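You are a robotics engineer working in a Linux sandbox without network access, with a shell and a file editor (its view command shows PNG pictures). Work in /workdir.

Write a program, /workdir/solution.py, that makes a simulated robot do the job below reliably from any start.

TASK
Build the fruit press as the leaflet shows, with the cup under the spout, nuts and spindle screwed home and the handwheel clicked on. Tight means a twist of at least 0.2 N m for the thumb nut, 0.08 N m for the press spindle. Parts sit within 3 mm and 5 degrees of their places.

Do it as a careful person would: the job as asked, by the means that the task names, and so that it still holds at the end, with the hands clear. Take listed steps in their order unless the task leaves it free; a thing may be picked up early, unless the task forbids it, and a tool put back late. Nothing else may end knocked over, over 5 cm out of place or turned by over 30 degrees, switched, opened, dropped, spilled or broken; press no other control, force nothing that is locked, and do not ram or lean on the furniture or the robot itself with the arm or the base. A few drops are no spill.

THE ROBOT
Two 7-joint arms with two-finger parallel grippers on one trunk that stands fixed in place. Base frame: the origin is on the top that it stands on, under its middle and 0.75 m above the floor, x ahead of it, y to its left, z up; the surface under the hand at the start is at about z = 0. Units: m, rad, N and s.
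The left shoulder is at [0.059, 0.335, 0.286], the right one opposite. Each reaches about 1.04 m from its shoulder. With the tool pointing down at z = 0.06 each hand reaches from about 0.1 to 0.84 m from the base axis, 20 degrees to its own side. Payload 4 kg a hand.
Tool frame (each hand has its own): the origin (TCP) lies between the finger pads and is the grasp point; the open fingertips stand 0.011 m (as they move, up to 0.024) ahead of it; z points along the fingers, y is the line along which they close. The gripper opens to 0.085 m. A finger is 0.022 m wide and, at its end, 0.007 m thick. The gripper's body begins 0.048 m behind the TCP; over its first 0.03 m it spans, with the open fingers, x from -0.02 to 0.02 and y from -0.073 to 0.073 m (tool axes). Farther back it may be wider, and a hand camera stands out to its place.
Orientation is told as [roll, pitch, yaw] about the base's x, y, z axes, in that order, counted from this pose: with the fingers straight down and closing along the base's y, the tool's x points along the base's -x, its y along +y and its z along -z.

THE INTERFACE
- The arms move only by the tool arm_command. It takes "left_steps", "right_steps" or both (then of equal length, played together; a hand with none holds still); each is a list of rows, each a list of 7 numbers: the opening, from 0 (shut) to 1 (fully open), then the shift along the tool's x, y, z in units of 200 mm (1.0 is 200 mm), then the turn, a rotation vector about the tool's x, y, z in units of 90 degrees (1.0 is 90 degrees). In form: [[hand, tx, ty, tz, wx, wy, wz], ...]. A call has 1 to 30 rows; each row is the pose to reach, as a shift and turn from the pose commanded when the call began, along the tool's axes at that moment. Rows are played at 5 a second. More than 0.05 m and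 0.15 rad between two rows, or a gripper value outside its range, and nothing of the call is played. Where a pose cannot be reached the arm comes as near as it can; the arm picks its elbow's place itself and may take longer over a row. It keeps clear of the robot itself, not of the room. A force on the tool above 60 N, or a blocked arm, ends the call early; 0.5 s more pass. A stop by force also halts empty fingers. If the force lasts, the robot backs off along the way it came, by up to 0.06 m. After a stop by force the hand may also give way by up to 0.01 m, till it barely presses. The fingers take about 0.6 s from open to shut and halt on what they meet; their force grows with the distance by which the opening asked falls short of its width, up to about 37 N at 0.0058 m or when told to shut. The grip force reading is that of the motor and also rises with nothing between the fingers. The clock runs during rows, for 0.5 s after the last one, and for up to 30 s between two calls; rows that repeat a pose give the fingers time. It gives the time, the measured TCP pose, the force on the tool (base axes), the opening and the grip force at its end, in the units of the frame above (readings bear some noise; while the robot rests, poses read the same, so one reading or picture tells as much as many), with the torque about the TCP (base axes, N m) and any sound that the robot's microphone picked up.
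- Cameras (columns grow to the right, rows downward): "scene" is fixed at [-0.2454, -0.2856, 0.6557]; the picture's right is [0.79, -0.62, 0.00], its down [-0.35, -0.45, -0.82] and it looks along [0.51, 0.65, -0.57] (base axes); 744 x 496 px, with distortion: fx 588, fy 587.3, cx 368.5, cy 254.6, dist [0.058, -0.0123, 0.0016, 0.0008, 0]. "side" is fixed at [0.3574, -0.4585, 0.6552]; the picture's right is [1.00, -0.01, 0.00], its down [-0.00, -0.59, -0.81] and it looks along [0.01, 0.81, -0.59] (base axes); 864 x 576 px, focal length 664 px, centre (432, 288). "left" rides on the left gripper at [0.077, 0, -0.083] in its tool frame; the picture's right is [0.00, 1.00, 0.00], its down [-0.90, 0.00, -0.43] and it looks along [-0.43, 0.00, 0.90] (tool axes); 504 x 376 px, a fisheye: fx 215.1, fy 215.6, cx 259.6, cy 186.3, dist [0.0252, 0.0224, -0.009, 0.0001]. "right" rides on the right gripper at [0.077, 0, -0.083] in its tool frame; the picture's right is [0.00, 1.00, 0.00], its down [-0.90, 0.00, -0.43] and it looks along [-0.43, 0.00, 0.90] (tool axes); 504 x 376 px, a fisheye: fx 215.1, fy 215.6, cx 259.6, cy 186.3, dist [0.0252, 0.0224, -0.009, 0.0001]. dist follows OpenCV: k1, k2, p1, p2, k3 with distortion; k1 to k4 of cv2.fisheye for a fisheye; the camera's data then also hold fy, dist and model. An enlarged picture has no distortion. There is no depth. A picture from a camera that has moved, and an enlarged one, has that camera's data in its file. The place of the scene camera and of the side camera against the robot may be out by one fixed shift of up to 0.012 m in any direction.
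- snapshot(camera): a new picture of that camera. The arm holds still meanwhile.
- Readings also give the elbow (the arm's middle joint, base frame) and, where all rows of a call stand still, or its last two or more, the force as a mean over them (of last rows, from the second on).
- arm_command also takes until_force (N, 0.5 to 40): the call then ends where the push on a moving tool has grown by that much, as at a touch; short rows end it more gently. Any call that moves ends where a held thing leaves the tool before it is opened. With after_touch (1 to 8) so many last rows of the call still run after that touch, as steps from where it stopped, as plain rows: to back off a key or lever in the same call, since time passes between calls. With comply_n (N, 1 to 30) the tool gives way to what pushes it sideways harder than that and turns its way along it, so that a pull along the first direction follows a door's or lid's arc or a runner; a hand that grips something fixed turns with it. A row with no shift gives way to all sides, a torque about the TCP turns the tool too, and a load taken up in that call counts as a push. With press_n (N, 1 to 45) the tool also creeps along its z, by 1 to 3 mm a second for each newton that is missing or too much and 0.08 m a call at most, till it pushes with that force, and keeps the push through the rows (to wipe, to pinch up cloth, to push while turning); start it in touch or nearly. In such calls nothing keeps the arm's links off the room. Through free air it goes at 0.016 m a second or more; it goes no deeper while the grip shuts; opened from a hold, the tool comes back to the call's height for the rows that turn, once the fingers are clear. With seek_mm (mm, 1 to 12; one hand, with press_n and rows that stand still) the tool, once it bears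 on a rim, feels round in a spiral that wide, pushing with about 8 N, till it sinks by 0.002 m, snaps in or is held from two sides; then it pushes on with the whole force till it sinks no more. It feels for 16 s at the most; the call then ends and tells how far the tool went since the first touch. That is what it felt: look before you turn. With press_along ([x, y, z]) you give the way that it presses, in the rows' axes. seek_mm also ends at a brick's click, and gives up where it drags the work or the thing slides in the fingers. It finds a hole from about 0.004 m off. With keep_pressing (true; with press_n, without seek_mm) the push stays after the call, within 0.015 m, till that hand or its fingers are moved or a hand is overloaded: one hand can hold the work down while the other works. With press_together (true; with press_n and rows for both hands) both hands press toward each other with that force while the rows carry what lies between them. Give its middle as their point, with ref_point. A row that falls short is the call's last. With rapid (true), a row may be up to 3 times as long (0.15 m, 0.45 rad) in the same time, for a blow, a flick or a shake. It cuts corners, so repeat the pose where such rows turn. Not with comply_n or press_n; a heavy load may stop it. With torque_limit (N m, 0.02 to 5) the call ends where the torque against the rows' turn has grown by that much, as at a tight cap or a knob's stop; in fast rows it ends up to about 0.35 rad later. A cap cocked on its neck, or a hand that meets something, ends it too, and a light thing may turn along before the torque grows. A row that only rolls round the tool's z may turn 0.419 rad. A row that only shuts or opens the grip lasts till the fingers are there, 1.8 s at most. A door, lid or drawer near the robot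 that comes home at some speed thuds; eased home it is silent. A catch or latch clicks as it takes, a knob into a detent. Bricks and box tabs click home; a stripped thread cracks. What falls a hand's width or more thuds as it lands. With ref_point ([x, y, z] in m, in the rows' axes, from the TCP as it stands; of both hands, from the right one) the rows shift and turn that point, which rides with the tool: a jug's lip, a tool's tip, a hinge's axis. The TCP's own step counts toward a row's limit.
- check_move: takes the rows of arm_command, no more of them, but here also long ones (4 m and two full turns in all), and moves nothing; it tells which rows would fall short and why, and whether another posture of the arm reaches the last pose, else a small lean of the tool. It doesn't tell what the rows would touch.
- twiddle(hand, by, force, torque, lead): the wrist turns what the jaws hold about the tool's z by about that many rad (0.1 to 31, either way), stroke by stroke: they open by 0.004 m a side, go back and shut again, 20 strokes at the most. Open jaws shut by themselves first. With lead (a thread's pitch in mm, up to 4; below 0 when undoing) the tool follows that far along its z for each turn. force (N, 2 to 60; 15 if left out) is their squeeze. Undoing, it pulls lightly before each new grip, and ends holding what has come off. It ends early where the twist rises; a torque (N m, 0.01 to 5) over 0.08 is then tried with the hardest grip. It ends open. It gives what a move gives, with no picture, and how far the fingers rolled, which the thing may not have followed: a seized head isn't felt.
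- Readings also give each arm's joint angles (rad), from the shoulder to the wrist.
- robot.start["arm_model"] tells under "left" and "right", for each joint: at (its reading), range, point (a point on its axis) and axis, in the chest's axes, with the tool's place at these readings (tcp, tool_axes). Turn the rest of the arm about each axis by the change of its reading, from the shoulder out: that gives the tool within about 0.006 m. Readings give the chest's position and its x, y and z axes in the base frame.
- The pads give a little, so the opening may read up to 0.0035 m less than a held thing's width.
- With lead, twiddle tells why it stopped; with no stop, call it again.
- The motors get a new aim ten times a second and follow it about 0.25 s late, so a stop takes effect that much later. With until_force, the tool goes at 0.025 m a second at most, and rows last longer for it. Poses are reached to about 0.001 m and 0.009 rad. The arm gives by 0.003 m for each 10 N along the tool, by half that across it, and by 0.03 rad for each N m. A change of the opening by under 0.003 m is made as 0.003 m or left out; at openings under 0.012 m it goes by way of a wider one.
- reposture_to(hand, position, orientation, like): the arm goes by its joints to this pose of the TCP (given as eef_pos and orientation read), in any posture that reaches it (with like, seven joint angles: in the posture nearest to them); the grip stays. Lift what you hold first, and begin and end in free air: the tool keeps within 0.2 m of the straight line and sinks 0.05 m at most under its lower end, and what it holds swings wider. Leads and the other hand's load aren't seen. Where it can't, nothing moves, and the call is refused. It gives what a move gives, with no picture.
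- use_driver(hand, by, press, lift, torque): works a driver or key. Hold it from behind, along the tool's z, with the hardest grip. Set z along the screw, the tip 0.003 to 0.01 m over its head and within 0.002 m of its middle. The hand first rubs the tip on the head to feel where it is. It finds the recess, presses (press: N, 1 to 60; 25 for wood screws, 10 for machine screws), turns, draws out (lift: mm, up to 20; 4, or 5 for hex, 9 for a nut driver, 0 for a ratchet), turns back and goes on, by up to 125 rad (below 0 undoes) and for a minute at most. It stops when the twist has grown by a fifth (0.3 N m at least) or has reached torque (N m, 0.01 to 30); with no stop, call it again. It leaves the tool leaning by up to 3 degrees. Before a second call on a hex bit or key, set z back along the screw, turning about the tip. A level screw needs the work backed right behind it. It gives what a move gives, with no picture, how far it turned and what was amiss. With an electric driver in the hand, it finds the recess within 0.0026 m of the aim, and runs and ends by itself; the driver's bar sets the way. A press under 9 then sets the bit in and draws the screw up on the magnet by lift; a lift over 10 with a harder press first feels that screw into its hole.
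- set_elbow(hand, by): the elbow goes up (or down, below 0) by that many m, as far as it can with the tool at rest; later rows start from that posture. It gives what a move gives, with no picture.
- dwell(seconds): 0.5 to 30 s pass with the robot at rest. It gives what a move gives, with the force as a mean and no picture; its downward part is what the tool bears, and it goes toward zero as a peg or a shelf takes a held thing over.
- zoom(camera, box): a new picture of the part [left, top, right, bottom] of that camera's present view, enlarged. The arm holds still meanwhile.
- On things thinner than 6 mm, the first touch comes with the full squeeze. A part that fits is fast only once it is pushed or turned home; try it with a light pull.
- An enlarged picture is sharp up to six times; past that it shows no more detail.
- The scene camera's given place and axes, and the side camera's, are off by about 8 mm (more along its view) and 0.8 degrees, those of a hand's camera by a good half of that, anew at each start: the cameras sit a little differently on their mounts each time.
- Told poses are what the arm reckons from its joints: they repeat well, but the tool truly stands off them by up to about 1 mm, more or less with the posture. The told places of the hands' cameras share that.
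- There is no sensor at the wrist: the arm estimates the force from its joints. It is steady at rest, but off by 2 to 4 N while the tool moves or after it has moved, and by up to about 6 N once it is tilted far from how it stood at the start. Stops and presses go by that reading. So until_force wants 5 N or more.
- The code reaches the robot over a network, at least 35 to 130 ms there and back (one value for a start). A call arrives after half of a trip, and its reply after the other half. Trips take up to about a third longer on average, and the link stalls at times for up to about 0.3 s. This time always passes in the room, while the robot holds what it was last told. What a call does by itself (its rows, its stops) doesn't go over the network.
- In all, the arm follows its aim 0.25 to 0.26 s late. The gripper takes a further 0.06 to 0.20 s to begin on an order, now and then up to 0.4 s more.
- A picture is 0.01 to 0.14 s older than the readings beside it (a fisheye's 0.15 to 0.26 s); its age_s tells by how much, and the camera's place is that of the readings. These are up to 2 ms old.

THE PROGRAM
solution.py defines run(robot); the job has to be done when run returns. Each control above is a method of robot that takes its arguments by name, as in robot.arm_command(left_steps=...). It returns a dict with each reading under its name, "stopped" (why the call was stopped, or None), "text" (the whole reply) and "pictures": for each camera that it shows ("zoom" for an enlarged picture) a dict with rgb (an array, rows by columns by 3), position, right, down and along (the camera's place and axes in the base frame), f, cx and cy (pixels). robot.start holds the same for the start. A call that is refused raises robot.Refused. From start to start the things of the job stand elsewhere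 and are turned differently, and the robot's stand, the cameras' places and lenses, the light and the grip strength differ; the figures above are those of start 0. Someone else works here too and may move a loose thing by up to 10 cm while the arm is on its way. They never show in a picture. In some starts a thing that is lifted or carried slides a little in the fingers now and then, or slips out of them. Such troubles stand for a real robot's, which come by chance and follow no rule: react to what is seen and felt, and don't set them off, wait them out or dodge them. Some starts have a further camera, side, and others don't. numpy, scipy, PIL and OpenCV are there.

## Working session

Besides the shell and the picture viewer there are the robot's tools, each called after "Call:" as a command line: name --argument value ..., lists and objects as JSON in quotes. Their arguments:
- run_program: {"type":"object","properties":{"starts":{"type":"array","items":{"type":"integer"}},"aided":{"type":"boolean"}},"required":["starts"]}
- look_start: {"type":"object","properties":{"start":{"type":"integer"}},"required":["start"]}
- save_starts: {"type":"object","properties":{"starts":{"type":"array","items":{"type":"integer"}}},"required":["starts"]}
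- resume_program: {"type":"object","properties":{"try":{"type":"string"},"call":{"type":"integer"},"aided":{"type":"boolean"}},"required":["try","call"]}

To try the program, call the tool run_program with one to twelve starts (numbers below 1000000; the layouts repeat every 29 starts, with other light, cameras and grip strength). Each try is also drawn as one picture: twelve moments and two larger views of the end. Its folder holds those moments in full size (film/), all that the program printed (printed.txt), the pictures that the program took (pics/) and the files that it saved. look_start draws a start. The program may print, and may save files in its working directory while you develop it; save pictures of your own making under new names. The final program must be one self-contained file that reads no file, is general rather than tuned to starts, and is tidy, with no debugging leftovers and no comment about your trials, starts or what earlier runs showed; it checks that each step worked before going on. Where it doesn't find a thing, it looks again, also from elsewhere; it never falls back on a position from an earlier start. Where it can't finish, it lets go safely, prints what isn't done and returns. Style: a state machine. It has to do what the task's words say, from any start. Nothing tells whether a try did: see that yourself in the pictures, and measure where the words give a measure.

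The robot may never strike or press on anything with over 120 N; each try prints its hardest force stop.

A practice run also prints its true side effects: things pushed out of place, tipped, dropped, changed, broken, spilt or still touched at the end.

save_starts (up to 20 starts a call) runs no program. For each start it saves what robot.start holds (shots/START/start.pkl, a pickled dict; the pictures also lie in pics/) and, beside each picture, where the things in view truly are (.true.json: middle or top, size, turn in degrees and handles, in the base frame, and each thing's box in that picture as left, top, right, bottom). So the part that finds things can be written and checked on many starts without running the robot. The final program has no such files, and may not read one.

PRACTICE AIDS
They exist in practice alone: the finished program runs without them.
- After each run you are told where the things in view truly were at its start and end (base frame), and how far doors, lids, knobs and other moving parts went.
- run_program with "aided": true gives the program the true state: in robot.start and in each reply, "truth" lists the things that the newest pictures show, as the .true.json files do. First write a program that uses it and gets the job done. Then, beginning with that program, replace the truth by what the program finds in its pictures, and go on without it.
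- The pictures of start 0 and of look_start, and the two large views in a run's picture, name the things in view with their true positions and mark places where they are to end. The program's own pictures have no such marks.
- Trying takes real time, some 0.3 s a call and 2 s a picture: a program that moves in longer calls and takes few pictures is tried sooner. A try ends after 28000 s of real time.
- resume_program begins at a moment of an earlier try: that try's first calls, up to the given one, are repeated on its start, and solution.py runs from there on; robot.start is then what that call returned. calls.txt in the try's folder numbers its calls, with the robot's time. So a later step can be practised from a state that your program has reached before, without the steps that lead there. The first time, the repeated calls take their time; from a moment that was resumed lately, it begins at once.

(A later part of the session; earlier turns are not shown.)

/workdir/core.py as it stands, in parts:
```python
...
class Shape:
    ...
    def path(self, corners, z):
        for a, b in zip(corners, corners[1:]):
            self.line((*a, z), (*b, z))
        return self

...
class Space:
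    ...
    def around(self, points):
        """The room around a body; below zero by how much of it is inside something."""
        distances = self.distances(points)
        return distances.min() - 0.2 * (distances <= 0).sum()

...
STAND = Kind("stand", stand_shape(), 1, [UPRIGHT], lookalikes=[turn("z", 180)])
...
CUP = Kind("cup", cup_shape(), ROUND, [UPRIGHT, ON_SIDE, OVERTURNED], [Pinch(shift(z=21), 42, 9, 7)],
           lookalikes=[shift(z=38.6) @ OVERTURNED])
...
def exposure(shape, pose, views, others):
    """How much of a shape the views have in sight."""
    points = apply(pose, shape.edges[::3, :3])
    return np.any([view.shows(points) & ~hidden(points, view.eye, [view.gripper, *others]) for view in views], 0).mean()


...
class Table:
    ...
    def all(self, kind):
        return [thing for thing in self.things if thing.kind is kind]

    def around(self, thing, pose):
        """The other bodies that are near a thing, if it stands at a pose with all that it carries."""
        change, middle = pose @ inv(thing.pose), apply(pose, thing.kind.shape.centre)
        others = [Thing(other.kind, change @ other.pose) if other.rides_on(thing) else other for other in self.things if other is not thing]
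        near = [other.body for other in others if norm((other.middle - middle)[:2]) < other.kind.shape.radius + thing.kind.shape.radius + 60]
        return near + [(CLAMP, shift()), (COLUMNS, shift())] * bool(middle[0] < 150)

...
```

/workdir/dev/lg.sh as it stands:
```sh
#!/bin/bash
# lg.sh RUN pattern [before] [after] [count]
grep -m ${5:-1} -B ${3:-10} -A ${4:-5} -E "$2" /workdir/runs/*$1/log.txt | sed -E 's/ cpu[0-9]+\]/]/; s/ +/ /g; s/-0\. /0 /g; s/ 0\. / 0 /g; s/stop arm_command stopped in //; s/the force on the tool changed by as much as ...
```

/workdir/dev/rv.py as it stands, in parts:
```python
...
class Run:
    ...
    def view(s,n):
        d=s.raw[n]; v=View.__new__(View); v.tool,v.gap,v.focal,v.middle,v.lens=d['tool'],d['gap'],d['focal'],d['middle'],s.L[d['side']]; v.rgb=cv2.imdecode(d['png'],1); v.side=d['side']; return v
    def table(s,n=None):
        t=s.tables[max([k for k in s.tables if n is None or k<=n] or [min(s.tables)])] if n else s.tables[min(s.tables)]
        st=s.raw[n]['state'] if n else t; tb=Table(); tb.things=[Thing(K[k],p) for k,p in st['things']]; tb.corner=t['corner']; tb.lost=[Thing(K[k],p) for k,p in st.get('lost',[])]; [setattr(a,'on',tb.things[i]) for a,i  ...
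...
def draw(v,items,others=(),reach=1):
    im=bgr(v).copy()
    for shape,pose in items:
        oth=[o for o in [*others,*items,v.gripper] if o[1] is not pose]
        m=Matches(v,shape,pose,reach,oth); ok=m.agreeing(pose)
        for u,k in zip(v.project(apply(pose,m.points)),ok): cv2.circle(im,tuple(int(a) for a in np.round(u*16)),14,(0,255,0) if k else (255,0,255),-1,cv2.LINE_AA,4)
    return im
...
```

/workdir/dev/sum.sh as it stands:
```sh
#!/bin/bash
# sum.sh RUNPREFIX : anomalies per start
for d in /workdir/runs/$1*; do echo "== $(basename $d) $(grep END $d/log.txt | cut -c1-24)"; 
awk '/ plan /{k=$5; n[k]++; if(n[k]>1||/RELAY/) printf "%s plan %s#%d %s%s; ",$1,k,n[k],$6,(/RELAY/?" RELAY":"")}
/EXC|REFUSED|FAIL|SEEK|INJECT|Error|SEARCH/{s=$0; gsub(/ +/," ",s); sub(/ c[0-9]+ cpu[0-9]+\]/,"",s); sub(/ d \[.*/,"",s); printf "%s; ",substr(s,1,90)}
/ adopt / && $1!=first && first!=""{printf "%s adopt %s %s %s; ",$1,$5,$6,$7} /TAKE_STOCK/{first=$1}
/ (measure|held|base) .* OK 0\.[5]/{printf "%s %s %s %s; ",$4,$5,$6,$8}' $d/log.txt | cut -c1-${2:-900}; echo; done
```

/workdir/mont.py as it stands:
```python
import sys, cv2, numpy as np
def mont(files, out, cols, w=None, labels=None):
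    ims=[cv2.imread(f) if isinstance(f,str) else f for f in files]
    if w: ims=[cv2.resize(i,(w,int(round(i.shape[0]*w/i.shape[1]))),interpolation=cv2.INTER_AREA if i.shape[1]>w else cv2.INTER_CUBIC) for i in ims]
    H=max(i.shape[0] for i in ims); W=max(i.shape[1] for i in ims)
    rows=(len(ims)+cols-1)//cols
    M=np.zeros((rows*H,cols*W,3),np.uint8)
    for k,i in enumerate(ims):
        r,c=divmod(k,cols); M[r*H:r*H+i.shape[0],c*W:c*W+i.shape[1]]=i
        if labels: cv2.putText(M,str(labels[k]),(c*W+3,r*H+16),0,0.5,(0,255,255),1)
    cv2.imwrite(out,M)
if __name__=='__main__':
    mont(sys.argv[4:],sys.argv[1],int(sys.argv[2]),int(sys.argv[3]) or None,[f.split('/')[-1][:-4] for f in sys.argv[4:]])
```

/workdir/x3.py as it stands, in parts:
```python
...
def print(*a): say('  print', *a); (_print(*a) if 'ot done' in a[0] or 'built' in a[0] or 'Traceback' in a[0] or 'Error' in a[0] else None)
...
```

Call:
run_program --starts '[0,19,2,42,30,32,33,35,36,38]'

```text
start 0: the program ran to its end; ended at 1691 s after 881 calls; force stops 0; side effects: none; picture: runs/032_start0/film.png
truly, at the start (base frame, m): press stand middle [0.359, 0.338, 0.101], turned -92.0 degrees; juice cup middle [0.421, 0.64, 0.02], turned 78.0 degrees; juice pan middle [0.422, 0.52, 0.012], turned -90.0 degrees; oak stave middle [0.247, 0.113, 0.047], turned -78.0 degrees; oak stave middle [0.263, 0.043, 0.047], turned -78.0 degrees; oak stave middle [0.286, 0.122, 0.047], turned -78.0 degrees; oak stave middle [0.302, 0.051, 0.047], turned -78.0 degrees; oak stave middle [0.325, 0.13, 0.047], turned -78.0 degrees; oak stave middle [0.341, 0.06, 0.047], turned -78.0 degrees; basket hoop middle [0.143, 0.601, 0.008], turned 161.0 degrees; press plunger middle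 [0.441, 0.156, 0.039], turned -93.0 degrees; press yoke middle [0.134, 0.153, 0.01], turned 108.0 degrees; thumb nut middle [0.448, 0.71, 0.008], turned -26.0 degrees; thumb nut middle [0.205, 0.414, 0.008], turned -140.0 degrees; press spindle middle [0.514, 0.014, 0.014], turned -62.0 degrees; handwheel middle [0.598, 0.013, 0.009], turned -113.0 degrees
truly, at the end (base frame, m): press stand middle [0.359, 0.338, 0.101], turned -92.0 degrees; juice cup middle [0.294, 0.34, 0.033], turned 38.0 degrees; juice pan middle [0.376, 0.337, 0.072], turned -92.0 degrees; oak stave middle [0.423, 0.315, 0.099], turned 58.0 degrees; oak stave middle [0.355, 0.357, 0.099], turned 59.0 degrees; oak stave middle [0.39, 0.377, 0.099], turned -2.0 degrees; oak stave middle [0.354, 0.317, 0.099], turned -61.0 degrees; oak stave middle [0.388, 0.296, 0.099], turned 178.0 degrees; oak stave middle [0.424, 0.355, 0.099], turned -62.0 degrees; basket hoop middle [0.389, 0.337, 0.129], turned -152.0 degrees; press plunger middle [0.389, 0.337, 0.115], turned -76.0 degrees; press yoke middle [0.389, 0.336, 0.176], turned -92.0 degrees; thumb nut middle [0.392, 0.42, 0.19], turned -76.0 degrees; thumb nut middle [0.386, 0.254, 0.19], turned 167.0 degrees; press spindle middle [0.389, 0.336, 0.187], turned -62.0 degrees; handwheel middle [0.389, 0.336, 0.211], turned -90.0 degrees
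The fruit press is built.

start 19: the program ran to its end; ended at 1370 s after 752 calls; force stops 0; side effects: none; picture: runs/032_start19/film.png
truly, at the start (base frame, m): press stand middle [0.337, 0.261, 0.101], turned -106.0 degrees; juice cup middle [0.234, 0.578, 0.02], turned -49.0 degrees; juice pan middle [0.372, 0.47, 0.012], turned -90.0 degrees; oak stave middle [0.229, 0.09, 0.047], turned -91.0 degrees; oak stave middle [0.228, 0.018, 0.047], turned -91.0 degrees; oak stave middle [0.269, 0.089, 0.047], turned -91.0 degrees; oak stave middle [0.268, 0.017, 0.047], turned -91.0 degrees; oak stave middle [0.309, 0.088, 0.047], turned -91.0 degrees; oak stave middle [0.308, 0.016, 0.047], turned -91.0 degrees; basket hoop middle [0.111, 0.548, 0.008], turned 71.0 degrees; press plunger middle [0.46, -0.108, 0.039], turned -86.0 degrees; press yoke middle [0.161, 0.292, 0.01], turned 91.0 degrees; thumb nut middle [0.044, 0.23, 0.008], turned 33.0 degrees; thumb nut middle [0.072, 0.16, 0.008], turned -175.0 degrees; press spindle middle [0.273, -0.073, 0.014], turned -177.0 degrees; handwheel middle [0.432, 0.059, 0.009], turned -78.0 degrees
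truly, at the end (base frame, m): press stand middle [0.337, 0.261, 0.101], turned -106.0 degrees; juice cup middle [0.273, 0.279, 0.033], turned -118.0 degrees; juice pan middle [0.353, 0.257, 0.072], turned -106.0 degrees; oak stave middle [0.393, 0.224, 0.099], turned -136.0 degrees; oak stave middle [0.338, 0.282, 0.099], turned -136.0 degrees; oak stave middle [0.377, 0.292, 0.099], turned -16.0 degrees; oak stave middle [0.327, 0.243, 0.099], turned -76.0 degrees; oak stave middle [0.355, 0.215, 0.099], turned -16.0 degrees; oak stave middle [0.404, 0.263, 0.099], turned -76.0 degrees; basket hoop middle [0.365, 0.254, 0.129], turned 74.0 degrees; press plunger middle [0.366, 0.254, 0.115], turned -59.0 degrees; press yoke middle [0.365, 0.252, 0.176], turned 74.0 degrees; thumb nut middle [0.184, 0.195, 0.008], turned 17.0 degrees; thumb nut middle [0.342, 0.173, 0.19], turned 132.0 degrees; press spindle middle [0.273, -0.073, 0.014], turned -177.0 degrees; handwheel middle [0.432, 0.059, 0.009], turned -78.0 degrees
Not done: cup, thumb nut 2, spindle, handwheel

start 2: the program ran to its end; ended at 1712 s after 869 calls; force stops 0; side effects: none; picture: runs/032_start2/film.png
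truly, at the start (base frame, m): press stand middle [0.378, 0.026, 0.101], turned -86.0 degrees; juice cup middle [0.177, 0.328, 0.02], turned 174.0 degrees; juice pan middle [0.402, 0.354, 0.012], turned -51.0 degrees; oak stave middle [0.249, -0.131, 0.047], turned -96.0 degrees; oak stave middle [0.242, -0.203, 0.047], turned -96.0 degrees; oak stave middle [0.289, -0.135, 0.047], turned -96.0 degrees; oak stave middle [0.282, -0.207, 0.047], turned -96.0 degrees; oak stave middle [0.328, -0.139, 0.047], turned -96.0 degrees; oak stave middle [0.321, -0.211, 0.047], turned -96.0 degrees; basket hoop middle [0.194, 0.216, 0.008], turned -22.0 degrees; press plunger middle [0.449, -0.152, 0.039], turned -106.0 degrees; press yoke middle [0.23, 0.02, 0.01], turned -90.0 degrees; thumb nut middle [0.163, 0.084, 0.008], turned 57.0 degrees; thumb nut middle [0.15, 0.031, 0.008], turned -93.0 degrees; press spindle middle [0.131, -0.175, 0.014], turned 99.0 degrees; handwheel middle [0.61, -0.295, 0.009], turned 97.0 degrees
truly, at the end (base frame, m): press stand middle [0.378, 0.026, 0.101], turned -86.0 degrees; juice cup middle [0.312, 0.022, 0.033], turned 178.0 degrees; juice pan middle [0.395, 0.027, 0.072], turned -85.0 degrees; oak stave middle [0.443, 0.012, 0.099], turned -115.0 degrees; oak stave middle [0.372, 0.045, 0.099], turned -115.0 degrees; oak stave middle [0.404, 0.069, 0.099], turned 5.0 degrees; oak stave middle [0.375, 0.006, 0.099], turned -55.0 degrees; oak stave middle [0.41, -0.011, 0.099], turned 5.0 degrees; oak stave middle [0.44, 0.051, 0.099], turned -55.0 degrees; basket hoop middle [0.407, 0.028, 0.129], turned -25.0 degrees; press plunger middle [0.407, 0.027, 0.115], turned -115.0 degrees; press yoke middle [0.407, 0.028, 0.176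], turned -86.0 degrees; thumb nut middle [0.402, 0.11, 0.19], turned 12.0 degrees; thumb nut middle [0.413, -0.055, 0.19], turned -39.0 degrees; press spindle middle [0.407, 0.028, 0.187], turned 137.0 degrees; handwheel middle [0.407, 0.028, 0.211], turned -169.0 degrees
The fruit press is built.

start 42: the program ran to its end; ended at 1624 s after 839 calls; force stops 0; side effects: none; picture: runs/032_start42/film.png
truly, at the start (base frame, m): press stand middle [0.327, 0.057, 0.101], turned -91.0 degrees; juice cup middle [0.122, 0.236, 0.02], turned 154.0 degrees; juice pan middle [0.292, 0.254, 0.012], turned 0.0 degrees; oak stave middle [0.242, -0.094, 0.047], turned -91.0 degrees; oak stave middle [0.241, -0.166, 0.047], turned -91.0 degrees; oak stave middle [0.282, -0.094, 0.047], turned -91.0 degrees; oak stave middle [0.281, -0.166, 0.047], turned -91.0 degrees; oak stave middle [0.322, -0.095, 0.047], turned -91.0 degrees; oak stave middle [0.321, -0.167, 0.047], turned -91.0 degrees; basket hoop middle [0.233, 0.443, 0.008], turned 82.0 degrees; press plunger middle [0.391, -0.113, 0.039], turned -178.0 degrees; press yoke middle [0.13, 0.003, 0.01], turned 59.0 degrees; thumb nut middle [0.183, 0.131, 0.008], turned -154.0 degrees; thumb nut middle [0.086, 0.163, 0.008], turned -60.0 degrees; press spindle middle [0.176, -0.195, 0.014], turned 175.0 degrees; handwheel middle [0.531, -0.258, 0.009], turned 175.0 degrees
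truly, at the end (base frame, m): press stand middle [0.327, 0.057, 0.101], turned -91.0 degrees; juice cup middle [0.261, 0.059, 0.033], turned 160.0 degrees; juice pan middle [0.344, 0.057, 0.072], turned -91.0 degrees; oak stave middle [0.391, 0.036, 0.099], turned -122.0 degrees; oak stave middle [0.323, 0.078, 0.099], turned -121.0 degrees; oak stave middle [0.357, 0.097, 0.099], turned -2.0 degrees; oak stave middle [0.322, 0.037, 0.099], turned -61.0 degrees; oak stave middle [0.356, 0.017, 0.099], turned 179.0 degrees; oak stave middle [0.391, 0.075, 0.099], turned -61.0 degrees; basket hoop middle [0.357, 0.056, 0.129], turned 29.0 degrees; press plunger middle [0.357, 0.057, 0.115], turned -140.0 degrees; press yoke middle [0.358, 0.056, 0.176], turned 89.0 degrees; thumb nut middle [0.355, -0.026, 0.19], turned 159.0 degrees; thumb nut middle [0.359, 0.14, 0.19], turned -113.0 degrees; press spindle middle [0.358, 0.056, 0.187], turned -44.0 degrees; handwheel middle [0.358, 0.056, 0.211], turned -69.0 degrees
The fruit press is built.

start 30: the program ran to its end; ended at 1697 s after 868 calls; force stops 0; side effects: none; picture: runs/032_start30/film.png
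truly, at the start (base frame, m): press stand middle [0.341, -0.033, 0.101], turned -89.0 degrees; juice cup middle [0.246, 0.115, 0.02], turned 84.0 degrees; juice pan middle [0.373, 0.179, 0.012], turned -91.0 degrees; oak stave middle [0.214, -0.184, 0.047], turned -102.0 degrees; oak stave middle [0.199, -0.255, 0.047], turned -102.0 degrees; oak stave middle [0.253, -0.192, 0.047], turned -102.0 degrees; oak stave middle [0.238, -0.263, 0.047], turned -102.0 degrees; oak stave middle [0.292, -0.2, 0.047], turned -102.0 degrees; oak stave middle [0.278, -0.271, 0.047], turned -102.0 degrees; basket hoop middle [0.055, 0.17, 0.008], turned 112.0 degrees; press plunger middle [0.4, -0.217, 0.039], turned -77.0 degrees; press yoke middle [0.148, -0.02, 0.01], turned 121.0 degrees; thumb nut middle [0.34, 0.345, 0.008], turned 94.0 degrees; thumb nut middle [0.129, -0.245, 0.008], turned 22.0 degrees; press spindle middle [0.111, -0.15, 0.014], turned 179.0 degrees; handwheel middle [0.615, -0.304, 0.009], turned 128.0 degrees
truly, at the end (base frame, m): press stand middle [0.341, -0.033, 0.101], turned -89.0 degrees; juice cup middle [0.275, -0.034, 0.033], turned 40.0 degrees; juice pan middle [0.359, -0.033, 0.072], turned -88.0 degrees; oak stave middle [0.407, -0.051, 0.099], turned -117.0 degrees; oak stave middle [0.337, -0.014, 0.099], turned -118.0 degrees; oak stave middle [0.371, 0.007, 0.099], turned -178.0 degrees; oak stave middle [0.339, -0.053, 0.099], turned -57.0 degrees; oak stave middle [0.374, -0.072, 0.099], turned -178.0 degrees; oak stave middle [0.405, -0.011, 0.099], turned -58.0 degrees; basket hoop middle [0.372, -0.031, 0.129], turned 92.0 degrees; press plunger middle [0.372, -0.032, 0.115], turned -79.0 degrees; press yoke middle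 [0.371, -0.033, 0.176], turned 90.0 degrees; thumb nut middle [0.37, 0.051, 0.19], turned 27.0 degrees; thumb nut middle [0.372, -0.115, 0.19], turned -29.0 degrees; press spindle middle [0.371, -0.033, 0.187], turned 57.0 degrees; handwheel middle [0.371, -0.033, 0.211], turned -52.0 degrees
The fruit press is built.

start 32: the program ran to its end; ended at 1725 s after 850 calls; force stops 0; side effects: none; picture: runs/032_start32/film.png
truly, at the start (base frame, m): press stand middle [0.326, -0.008, 0.101], turned -90.0 degrees; juice cup middle [0.248, 0.326, 0.02], turned -77.0 degrees; juice pan middle [0.365, 0.179, 0.012], turned -95.0 degrees; oak stave middle [0.198, -0.253, 0.047], turned -80.0 degrees; oak stave middle [0.21, -0.324, 0.047], turned -80.0 degrees; oak stave middle [0.237, -0.246, 0.047], turned -80.0 degrees; oak stave middle [0.25, -0.317, 0.047], turned -80.0 degrees; oak stave middle [0.276, -0.239, 0.047], turned -80.0 degrees; oak stave middle [0.289, -0.31, 0.047], turned -80.0 degrees; basket hoop middle [0.038, 0.121, 0.008], turned -95.0 degrees; press plunger middle [0.083, -0.183, 0.039], turned 32.0 degrees; press yoke middle [0.185, -0.048, 0.01], turned -89.0 degrees; thumb nut middle [0.112, -0.002, 0.008], turned 72.0 degrees; thumb nut middle [0.1, -0.066, 0.008], turned 36.0 degrees; press spindle middle [0.379, -0.359, 0.014], turned -6.0 degrees; handwheel middle [0.451, -0.254, 0.009], turned -5.0 degrees
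truly, at the end (base frame, m): press stand middle [0.326, -0.008, 0.101], turned -90.0 degrees; juice cup middle [0.261, -0.008, 0.033], turned -130.0 degrees; juice pan middle [0.343, -0.007, 0.072], turned -90.0 degrees; oak stave middle [0.391, -0.027, 0.099], turned -120.0 degrees; oak stave middle [0.322, 0.013, 0.099], turned -120.0 degrees; oak stave middle [0.356, 0.032, 0.099], turned -180.0 degrees; oak stave middle [0.322, -0.026, 0.099], turned -60.0 degrees; oak stave middle [0.357, -0.047, 0.099], turned -180.0 degrees; oak stave middle [0.391, 0.013, 0.099], turned -60.0 degrees; basket hoop middle [0.355, -0.007, 0.129], turned -150.0 degrees; press plunger middle [0.356, -0.007, 0.115], turned 20.0 degrees; press yoke middle [0.356, -0.008, 0.176], turned -90.0 degrees; thumb nut middle [0.357, 0.075, 0.19], turned 172.0 degrees; thumb nut middle [0.356, -0.091, 0.19], turned 129.0 degrees; press spindle middle [0.356, -0.008, 0.187], turned -17.0 degrees; handwheel middle [0.356, -0.008, 0.211], turned 33.0 degrees
The fruit press is built.

start 33: the program ran to its end; ended at 1727 s after 865 calls; force stops 0; side effects: none; picture: runs/032_start33/film.png
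truly, at the start (base frame, m): press stand middle [0.391, 0.013, 0.101], turned -83.0 degrees; juice cup middle [0.327, 0.268, 0.02], turned 90.0 degrees; juice pan middle [0.483, 0.351, 0.012], turned -37.0 degrees; oak stave middle [0.286, -0.213, 0.047], turned -93.0 degrees; oak stave middle [0.282, -0.285, 0.047], turned -93.0 degrees; oak stave middle [0.326, -0.215, 0.047], turned -93.0 degrees; oak stave middle [0.322, -0.287, 0.047], turned -93.0 degrees; oak stave middle [0.366, -0.217, 0.047], turned -93.0 degrees; oak stave middle [0.362, -0.289, 0.047], turned -93.0 degrees; basket hoop middle [0.196, 0.203, 0.008], turned -15.0 degrees; press plunger middle [0.112, 0.027, 0.039], turned 61.0 degrees; press yoke middle [0.232, 0.013, 0.01], turned -92.0 degrees; thumb nut middle [0.143, -0.062, 0.008], turned 151.0 degrees; thumb nut middle [0.168, -0.293, 0.008], turned 32.0 degrees; press spindle middle [0.459, -0.194, 0.014], turned -84.0 degrees; handwheel middle [0.558, -0.271, 0.009], turned -46.0 degrees
truly, at the end (base frame, m): press stand middle [0.391, 0.013, 0.101], turned -83.0 degrees; juice cup middle [0.327, 0.005, 0.033], turned 46.0 degrees; juice pan middle [0.41, 0.016, 0.072], turned -83.0 degrees; oak stave middle [0.459, 0.002, 0.099], turned -113.0 degrees; oak stave middle [0.386, 0.033, 0.099], turned -113.0 degrees; oak stave middle [0.417, 0.058, 0.099], turned 7.0 degrees; oak stave middle [0.39, -0.007, 0.099], turned -53.0 degrees; oak stave middle [0.427, -0.022, 0.099], turned 7.0 degrees; oak stave middle [0.454, 0.041, 0.099], turned -53.0 degrees; basket hoop middle [0.423, 0.018, 0.129], turned -24.0 degrees; press plunger middle [0.423, 0.017, 0.115], turned 13.0 degrees; press yoke middle [0.422, 0.018, 0.176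], turned -83.0 degrees; thumb nut middle [0.431, -0.065, 0.19], turned 151.0 degrees; thumb nut middle [0.411, 0.099, 0.19], turned -16.0 degrees; press spindle middle [0.422, 0.018, 0.187], turned -160.0 degrees; handwheel middle [0.422, 0.018, 0.211], turned -39.0 degrees
The fruit press is built.

start 35: the program ran to its end; ended at 1719 s after 883 calls; force stops 0; side effects: none; picture: runs/032_start35/film.png
truly, at the start (base frame, m): press stand middle [0.371, 0.028, 0.101], turned -88.0 degrees; juice cup middle [0.139, 0.194, 0.02], turned -89.0 degrees; juice pan middle [0.433, 0.235, 0.012], turned -91.0 degrees; oak stave middle [0.273, -0.167, 0.047], turned -90.0 degrees; oak stave middle [0.274, -0.239, 0.047], turned -90.0 degrees; oak stave middle [0.313, -0.167, 0.047], turned -90.0 degrees; oak stave middle [0.314, -0.239, 0.047], turned -90.0 degrees; oak stave middle [0.353, -0.167, 0.047], turned -90.0 degrees; oak stave middle [0.354, -0.239, 0.047], turned -90.0 degrees; basket hoop middle [0.259, 0.272, 0.008], turned -88.0 degrees; press plunger middle [0.434, -0.161, 0.039], turned 172.0 degrees; press yoke middle [0.213, 0.009, 0.01], turned -92.0 degrees; thumb nut middle [0.222, 0.162, 0.008], turned 26.0 degrees; thumb nut middle [0.152, -0.102, 0.008], turned 78.0 degrees; press spindle middle [0.124, -0.185, 0.014], turned 162.0 degrees; handwheel middle [0.579, -0.228, 0.009], turned -54.0 degrees
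truly, at the end (base frame, m): press stand middle [0.37, 0.028, 0.101], turned -88.0 degrees; juice cup middle [0.305, 0.027, 0.033], turned -146.0 degrees; juice pan middle [0.388, 0.03, 0.072], turned -88.0 degrees; oak stave middle [0.436, 0.012, 0.099], turned -118.0 degrees; oak stave middle [0.365, 0.048, 0.099], turned -118.0 degrees; oak stave middle [0.398, 0.071, 0.099], turned 3.0 degrees; oak stave middle [0.367, 0.009, 0.099], turned -57.0 degrees; oak stave middle [0.401, -0.009, 0.099], turned 2.0 degrees; oak stave middle [0.434, 0.051, 0.099], turned -58.0 degrees; basket hoop middle [0.4, 0.03, 0.129], turned -88.0 degrees; press plunger middle [0.401, 0.03, 0.115], turned -151.0 degrees; press yoke middle [0.401, 0.03, 0.176], turned -88.0 degrees; thumb nut middle [0.398, 0.112, 0.19], turned -21.0 degrees; thumb nut middle [0.403, -0.054, 0.19], turned 88.0 degrees; press spindle middle [0.401, 0.03, 0.187], turned 50.0 degrees; handwheel middle [0.401, 0.03, 0.211], turned 46.0 degrees
The fruit press is built.

start 36: the program ran to its end; ended at 1715 s after 903 calls; force stops 0; side effects: none; picture: runs/032_start36/film.png
truly, at the start (base frame, m): press stand middle [0.403, 0.033, 0.101], turned -83.0 degrees; juice cup middle [0.281, 0.362, 0.02], turned 170.0 degrees; juice pan middle [0.428, 0.291, 0.012], turned 150.0 degrees; oak stave middle [0.203, -0.181, 0.047], turned -82.0 degrees; oak stave middle [0.213, -0.252, 0.047], turned -82.0 degrees; oak stave middle [0.243, -0.175, 0.047], turned -82.0 degrees; oak stave middle [0.252, -0.247, 0.047], turned -82.0 degrees; oak stave middle [0.282, -0.17, 0.047], turned -82.0 degrees; oak stave middle [0.292, -0.241, 0.047], turned -82.0 degrees; basket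 hoop middle [0.152, 0.206, 0.008], turned -4.0 degrees; press plunger middle [0.442, -0.146, 0.039], turned -1.0 degrees; press yoke middle [0.168, 0.033, 0.01], turned 167.0 degrees; thumb nut middle [0.259, 0.105, 0.008], turned -110.0 degrees; thumb nut middle [0.125, -0.056, 0.008], turned 140.0 degrees; press spindle middle [0.374, -0.191, 0.014], turned -92.0 degrees; handwheel middle [0.511, -0.323, 0.009], turned -123.0 degrees
truly, at the end (base frame, m): press stand middle [0.403, 0.033, 0.101], turned -83.0 degrees; juice cup middle [0.338, 0.026, 0.033], turned 160.0 degrees; juice pan middle [0.42, 0.034, 0.072], turned -82.0 degrees; oak stave middle [0.464, 0.06, 0.099], turned -51.0 degrees; oak stave middle [0.396, 0.051, 0.099], turned -112.0 degrees; oak stave middle [0.427, 0.075, 0.099], turned -172.0 degrees; oak stave middle [0.402, 0.011, 0.099], turned -52.0 degrees; oak stave middle [0.438, -0.003, 0.099], turned 8.0 degrees; oak stave middle [0.469, 0.021, 0.099], turned -112.0 degrees; basket hoop middle [0.432, 0.035, 0.129], turned -142.0 degrees; press plunger middle [0.432, 0.035, 0.115], turned -3.0 degrees; press yoke middle [0.433, 0.036, 0.176], turned -83.0 degrees; thumb nut middle [0.443, -0.046, 0.19], turned -124.0 degrees; thumb nut middle [0.423, 0.119, 0.19], turned 173.0 degrees; press spindle middle [0.433, 0.036, 0.187], turned -123.0 degrees; handwheel middle [0.433, 0.036, 0.211], turned -86.0 degrees
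The fruit press is built.

start 38: the program ran to its end; ended at 1761 s after 886 calls; force stops 0; side effects: none; picture: runs/032_start38/film.png
truly, at the start (base frame, m): press stand middle [0.353, -0.045, 0.101], turned -80.0 degrees; juice cup middle [0.352, 0.388, 0.02], turned -101.0 degrees; juice pan middle [0.326, 0.186, 0.012], turned -89.0 degrees; oak stave middle [0.154, -0.23, 0.047], turned -78.0 degrees; oak stave middle [0.168, -0.3, 0.047], turned -78.0 degrees; oak stave middle [0.193, -0.221, 0.047], turned -78.0 degrees; oak stave middle [0.207, -0.292, 0.047], turned -78.0 degrees; oak stave middle [0.232, -0.213, 0.047], turned -78.0 degrees; oak stave middle [0.247, -0.284, 0.047], turned -78.0 degrees; basket hoop middle [0.083, 0.176, 0.008], turned -127.0 degrees; press plunger middle [0.38, -0.21, 0.039], turned -90.0 degrees; press yoke middle [0.178, -0.019, 0.01], turned -84.0 degrees; thumb nut middle [0.166, 0.285, 0.008], turned -127.0 degrees; thumb nut middle [0.104, 0.061, 0.008], turned -172.0 degrees; press spindle middle [0.414, -0.325, 0.014], turned -107.0 degrees; handwheel middle [0.593, -0.298, 0.009], turned 134.0 degrees
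truly, at the end (base frame, m): press stand middle [0.353, -0.045, 0.101], turned -80.0 degrees; juice cup middle [0.289, -0.058, 0.033], turned -98.0 degrees; juice pan middle [0.371, -0.042, 0.072], turned -79.0 degrees; oak stave middle [0.414, -0.013, 0.099], turned -48.0 degrees; oak stave middle [0.346, -0.026, 0.099], turned -109.0 degrees; oak stave middle [0.376, 0.0, 0.099], turned -171.0 degrees; oak stave middle [0.354, -0.065, 0.099], turned -49.0 degrees; oak stave middle [0.392, -0.079, 0.099], turned -169.0 degrees; oak stave middle [0.422, -0.052, 0.099], turned -109.0 degrees; basket hoop middle [0.384, -0.038, 0.129], turned -79.0 degrees; press plunger middle [0.384, -0.039, 0.115], turned -77.0 degrees; press yoke middle [0.382, -0.038, 0.176], turned -79.0 degrees; thumb nut middle [0.367, 0.042, 0.19], turned -121.0 degrees; thumb nut middle [0.397, -0.121, 0.19], turned 9.0 degrees; press spindle middle [0.382, -0.038, 0.187], turned 10.0 degrees; handwheel middle [0.382, -0.038, 0.211], turned 179.0 degrees
The fruit press is built.
```

```bash
cd /workdir && rm -rf runs/032_*/pics; bash dev/sum.sh 032 700
```

```text
== 032_start0 [1690 c881 cpu152] END 
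[649 v136 measure plunger FAIL 0.01; [649 EXC Setback the plunger is not where it seemed to be; [674 v139 many plunger FAIL 0.01; [674 adopt True plunger 0.92; [674 plan plunger#2 plunger; [705 EXC Setback the hand has no room where it is to go; [748 plan plunger#3 plunger; 

== 032_start19 [1370 c752 cpu155] END 
[463 SEEK; [1105 EXC Setback the hand has no room where it is to go; [1166 v180 many stand FAIL 0.45; [1166 v180 many cup FAIL 0.10; [1166 adopt False cup 0.09; [1166 SEARCH thumb nut 2 left ; [1223 adopt True cup 0.56; [1223 EXC Setback no hand can take the cup to its place; [1257 EXC Setback no hand can take the cup to its place; [1285 v222 many cup FAIL 0.51; [1285 EXC Setback no hand can take the cup to its place; [1314 EXC Setback no hand can take the cup to its place; [1338 EXC Setback no hand can take the cup to its place; 

== 032_start2 [1712 c869 cpu137] END 
[236 v57 measure pan FAIL 0.07; [236 EXC Setback the pan is not where it seemed to be; [259 v60 many pan FAIL 0.04; [259 adopt True pan 0.87; [259 plan pan#2 pan; [827 v145 measure nut FAIL 0.35 (0.35 0.35 of 1); [827 EXC Setback the nut is not where it seemed to be; [852 plan thumb_nut_1#2 nut; [1367 plan spindle#1 spindle RELAY; [1413 plan spindle#2 spindle; 

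== 032_start30 [1697 c868 cpu135] END 
[749 EXC Slipped the part slipped out of the fingers; [777 adopt True yoke 0.90; [777 plan yoke#2 yoke; [916 SEEK; 

== 032_start32 [1725 c850 cpu127] END 
[533 SEEK; [1336 plan spindle#1 spindle RELAY; [1397 plan spindle#2 spindle; 

== 032_start33 [1727 c865 cpu133] END 
v53 base stand 0.55; [245 v57 measure pan FAIL 0.12; [245 EXC Setback the pan is not where it seemed to be; [268 v60 many pan FAIL 0.16; [268 adopt True pan 0.91; [268 plan pan#2 pan; [1352 plan spindle#1 spindle RELAY; [1405 plan spindle#2 spindle; 

== 032_start35 [1719 c883 cpu156] END 
[459 EXC Slipped the part slipped out of the fingers; [489 adopt True stave 0.87; [489 plan stave_4#2 stave; [715 v122 measure hoop FAIL 0.07; [715 EXC Setback the hoop is not where it seemed to be; [750 v125 many hoop FAIL 0.07; [750 adopt True hoop 0.92; [750 plan hoop#2 hoop; 

== 032_start36 [1715 c903 cpu136] END 
[194 EXC Slipped the part slipped out of the fingers; [219 adopt True cup 0.96; [219 plan cup#2 cup; [847 v148 measure nut FAIL 0.00; [847 EXC Setback the nut is not where it seemed to be; [869 v151 many nut FAIL 0.00; [869 adopt True nut 0.97; [869 plan thumb_nut_1#2 nut; [939 SEEK; 

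== 032_start38 [1761 c886 cpu135] END 
[515 plan stave_6#1 stave RELAY; [562 plan stave_6#2 stave; [1338 plan spindle#1 spindle RELAY; [1387 plan spindle#2 spindle; [1615 v223 measure handwheel FAIL 0.00; [1615 EXC Setback the handwheel is not where it seemed to be; [1639 v226 many handwheel FAIL 0.00; [1639 adopt True handwheel 0.80; [1639 plan handwheel#2 handwheel; 

== 032_start42 [1624 c839 cpu130] END 
[256 EXC Slipped the part slipped out of the fingers; [279 adopt True pan 0.95; [279 plan pan#2 pan; [1345 REFUSED reposture_to it found no way there; nothing moved [0.36, 0.3, -0.03, 2.21, -; 
```

```bash
cd /workdir && bash dev/lg.sh 032_start19 "no room where" 22 32; bash dev/lg.sh 032_start0 "no room where" 6 14
```

```text
[953 c588] v160 measure nut OK 0.92 d [ 0.1 0 0 0 0. 0 ] -> [ 342.5 172.1 187.8 0.1 0 -121.3]
[967 c591] v161 measure nut OK 0.94 d [0 0 -1.2 0 0 0 ] -> [ 342.5 172.1 186.7 0.1 0 -121.3]
[980 c594] v162 measure nut OK 0.91 d [0 0 -0.6 0 0 0 ] -> [ 342.5 172.1 186. 0.1 0 -121.3]
[994 c597] v163 measure nut OK 0.94 d [-0.1 0 -0.6 0 0 0 ] -> [ 342.5 172.2 185.4 0.1 0 -121.3]
[1007 c600] v164 measure nut OK 0.94 d [ 0.1 0 -0.2 0 0. 0 ] -> [ 342.5 172.1 185.2 0.1 0 -121.3]
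[1021 c603] v165 measure nut OK 0.89 d [ 0.1 0 -1.1 0 0 0 ] -> [ 342.5 172. 184.1 0.1 0 -121.3]
[1034 c606] v166 measure nut OK 0.87 d [-0.1 0 -0.3 0 0 0 ] -> [ 342.5 172.1 183.8 0.1 0 -121.3]
[1047 c609] v167 measure nut OK 0.89 d [0 0 -0.9 0 0 0 ] -> [ 342.5 172.1 182.9 0.1 0 -121.3]
[1060 c612] v168 measure nut OK 0.89 d [ 0 0 -0.6 0 0. 0 ] -> [ 342.5 172.1 182.3 0.1 0 -121.3]
[1076 c614] stop twiddle the twist at the wrist rose to the torque asked for heard None
[1076 c615] v169 measure nut OK 0.96 d [0 0 -1.6 0 0 0 ] -> [ 342.5 172.1 180.7 0.1 0 -121.3]
[1078 c617] v170 base yoke OK 0.93 d [ 0.2 0.1 0 0 0 0.2] -> [ 364.8 251.4 166. 0 0. -105.8]
[1078 c618] v171 measure nut OK 0.91 d [-0.1 -0.6 -0.1 0.1 -0.3 0 ] -> [ 342.5 172.2 180.6 0.2 -0.3 -121.1]
[1078 c618] print thumb nut 1: screwed home
[1078 c618] CHOOSE thumb nut 1 right 
[1078 c618] plan thumb_nut_2 nut right cost 4.9 w 27.6 lean 24 24 [ 42.6 229.6 0 0 0 -45. ] [ 387.4 331.2 190.4 0 0 -120.8]
[1078 c618] APPROACH thumb nut 2 right 
[1091 c624] v172 measure nut OK 0.91 (0.91 0.61 of 1) d [ 0.1 0.5 0 0 0 0 ] -> [ 43.1 229.8 0 0 0 -45. ]
[1091 c624] GRIP thumb nut 2 right 
[1098 c629] v173 measure nut OK 0.95 d [-0.1 -0.1 0 0 0 0 ] -> [ 42.9 229.8 0 0 0 -45. ]
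[1105 c632] CARRY thumb nut 2 right 
[1105 c633] v174 held nut OK 0.94 d [-0.2 0 -0.1 0 -0.2 0 ] -> [ 42.9 230.3 34.8 0.1 -0.2 -45.3]
[1105 c633] EXC Setback the hand has no room where it is to go
[1105 c633] print carry: the hand has no room where it is to go
[1105 c633] RECOVER thumb nut 2 right 
[1107 c634] CARRY thumb nut 2 right 
[1107 c635] v175 held nut OK 0.94 d [-0.2 0.1 -0.1 0 -0.2 0 ] -> [ 42.7 230.1 75. 0 -0.2 -45.2]
[1111 c637] PUT_DOWN thumb nut 2 right 
[1111 c638] v176 held nut OK 0.94 d [-0.2 0.1 -0.1 0 -0.2 0 ] -> [183.2 193.8 24.8 0.1 -0.1 -59.7]
[1115 c640] row 8 (right hand): TOUCH None
[1115 c640] CHECK thumb nut 2 right 
[1118 c643] v177 measure nut OK 0.99 d [-0.2 0.3 0 0 0 0 ] -> [183.6 194.6 0 0 0 -60. ]
[1118 c643] CHOOSE thumb nut 2 right 
[1118 c643] REVIEW thumb nut 2 right [ 48.4 224.3 25. ]
[1166 c662] views [178, 179, 180]
[1166 c662] v180 many stand FAIL 0.45 d [-0.5 -1.9 0 0. 0 0.1] -> [366.2 254. 0 0 0 163.9]
[1166 c662] v180 many rack OK 0.77 (0.77 0.72 of 6) d [ 2.4 1.1 -0.6 0 0 1.2] -> [266.6 55. -0.7 0.1 0 90.2]
[1166 c662] v180 many holder OK 0.93 d [-0.5 4.2 -0.1 0 0 0 ] -> [371.2 -11.3 -0.1 0 0 0 ]
[1166 c662] v180 many cup FAIL 0.10 d [-1.7 -0.6 1. 0.4 0 0 ] -> [274.7 279.2 15. 0.3 0 163.8]
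[1166 c662] v180 many handwheel OK 0.90 d [ 1.8 3.1 -0.7 -0.8 -1.4 0 ] -> [429.9 60.4 -0.7 -0.9 -1.4 7.5]
[1166 c662] v180 many nut OK 0.93 d [-1.1 0 -0.8 -0.6 -0.3 0 ] -> [183. 195.5 -0.8 -0.6 -0.3 -60. ]
[1166 c662] v180 many spindle OK 0.80 (0.80 0.81 of 2) d [ 0.8 2.3 1.3 -0.7 0.6 0 ] -> [ 244.3 -72.6 13.2 179.8 89.4 -176. ]
[1166 c662] adopt False cup 0.09 [274.6 279.5 15. 0.3 0 163.8] next ['-0.16', '-0.24']
[1166 c662] CHOOSE thumb nut 2 left 
[1166 c662] SEARCH thumb nut 2 left 
[1166 c662] print looking for the cup
[1223 c713] adopt True cup 0.56 [ 392. -619.7 21. -179.3 90. 179.5] next ['0.56', '0.53']
[1223 c713] CHOOSE thumb nut 2 right 
[1223 c713] EXC Setback no hand can take the cup to its place
[1223 c713] print choose: no hand can take the cup to its place
[1223 c713] RECOVER cup right 
[1223 c713] CHOOSE cup right 
[1223 c713] REVIEW cup right [ 192.5 -520.1 25. ]
[1257 c720] views [217, 218, 219]
[1257 c720] CHOOSE cup right 
[674 c428] APPROACH plunger right 
[686 c431] v140 measure plunger OK 0.99 d [ 0.1 0.7 -0.1 0 0. -0.1] -> [ 467.8 95.8 0.3 0 0. -127.1]
[686 c431] GRIP plunger right 
[693 c437] v141 measure plunger OK 0.99 d [-0.2 -0.1 -0.1 0 0. 0 ] -> [ 467.9 96. 0.2 0 0. -127. ]
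[705 c445] CARRY plunger right 
[705 c446] v142 held plunger OK 0.99 d [ 0.2 0.2 -0.4 0.1 0 0 ] -> [ 467.6 95.8 34.6 0 -0.1 -126.9]
[705 c446] EXC Setback the hand has no room where it is to go
[705 c446] print carry: the hand has no room where it is to go
[705 c446] RECOVER plunger right 
[707 c447] CARRY plunger right 
[707 c448] v143 held plunger OK 1.00 d [ 0.2 0.2 -0.4 0.1 -0.1 0 ] -> [ 467.2 95.6 75. 0 -0.1 -126.9]
[710 c449] PUT_DOWN plunger right 
[710 c450] v144 held plunger OK 0.99 d [ 0.3 0.2 -0.4 0.2 -0.1 0 ] -> [ 435.5 153.2 24.4 0.2 0 -135.2]
[714 c452] row 8 (right hand): TOUCH None
[714 c452] CHECK plunger right 
[717 c455] v145 measure plunger OK 0.99 d [-0.8 0.3 -0.1 0 0. 0 ] -> [ 435.9 153.2 -0.1 0 0. -135. ]
[717 c455] CHOOSE plunger right 
[717 c455] REVIEW plunger right [465.1 92.8 25. ]
[748 c464] views [146, 147, 148]
[748 c464] v148 many stand OK 0.85 d [ 0.7 0.2 0.9 0 0. -0.5] -> [388.3 337.4 0.9 0 0. 177.9]
[748 c464] v148 many rack OK 0.69 (0.69 0.69 of 6) d [-0.9 -0.9 0.7 0.1 0 0.3] -> [295.5 87.3 0.7 0.1 -0.1 102.4]
```

```bash
cd /workdir && export OMP_NUM_THREADS=1 OPENCV_FOR_THREADS_NUM=1 && cat > tmp/a.py <<'E'
import sys; sys.path.insert(0,'/workdir/dev')
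from rv import *
R=Run('032_start19'); tb=R.table(180); views=[R.view(n) for n in (178,179,180)]
cup=tb.all(CUP)[0]; st=tb.all(STAND)[0]
for v in views: print(v.side, v.eye, exposure(*cup.body,[v],tb.around(cup,cup.pose)), exposure(*st.body,[v],tb.around(st,st.pose)))
mont([draw(v,[cup.body,st.body],tb.around(cup,cup.pose)) for v in views],'tmp/m.png',3,None)
E
python3 tmp/a.py
```

```text
left [ 56.84  52.33 385.1 ] 0.07142857142857142 0.1111111111111111
left [ 59.54 228.45 424.18] 0.07142857142857142 0.20772946859903382
left [-169.52  334.1   340.74] 0.7380952380952381 0.40096618357487923
```

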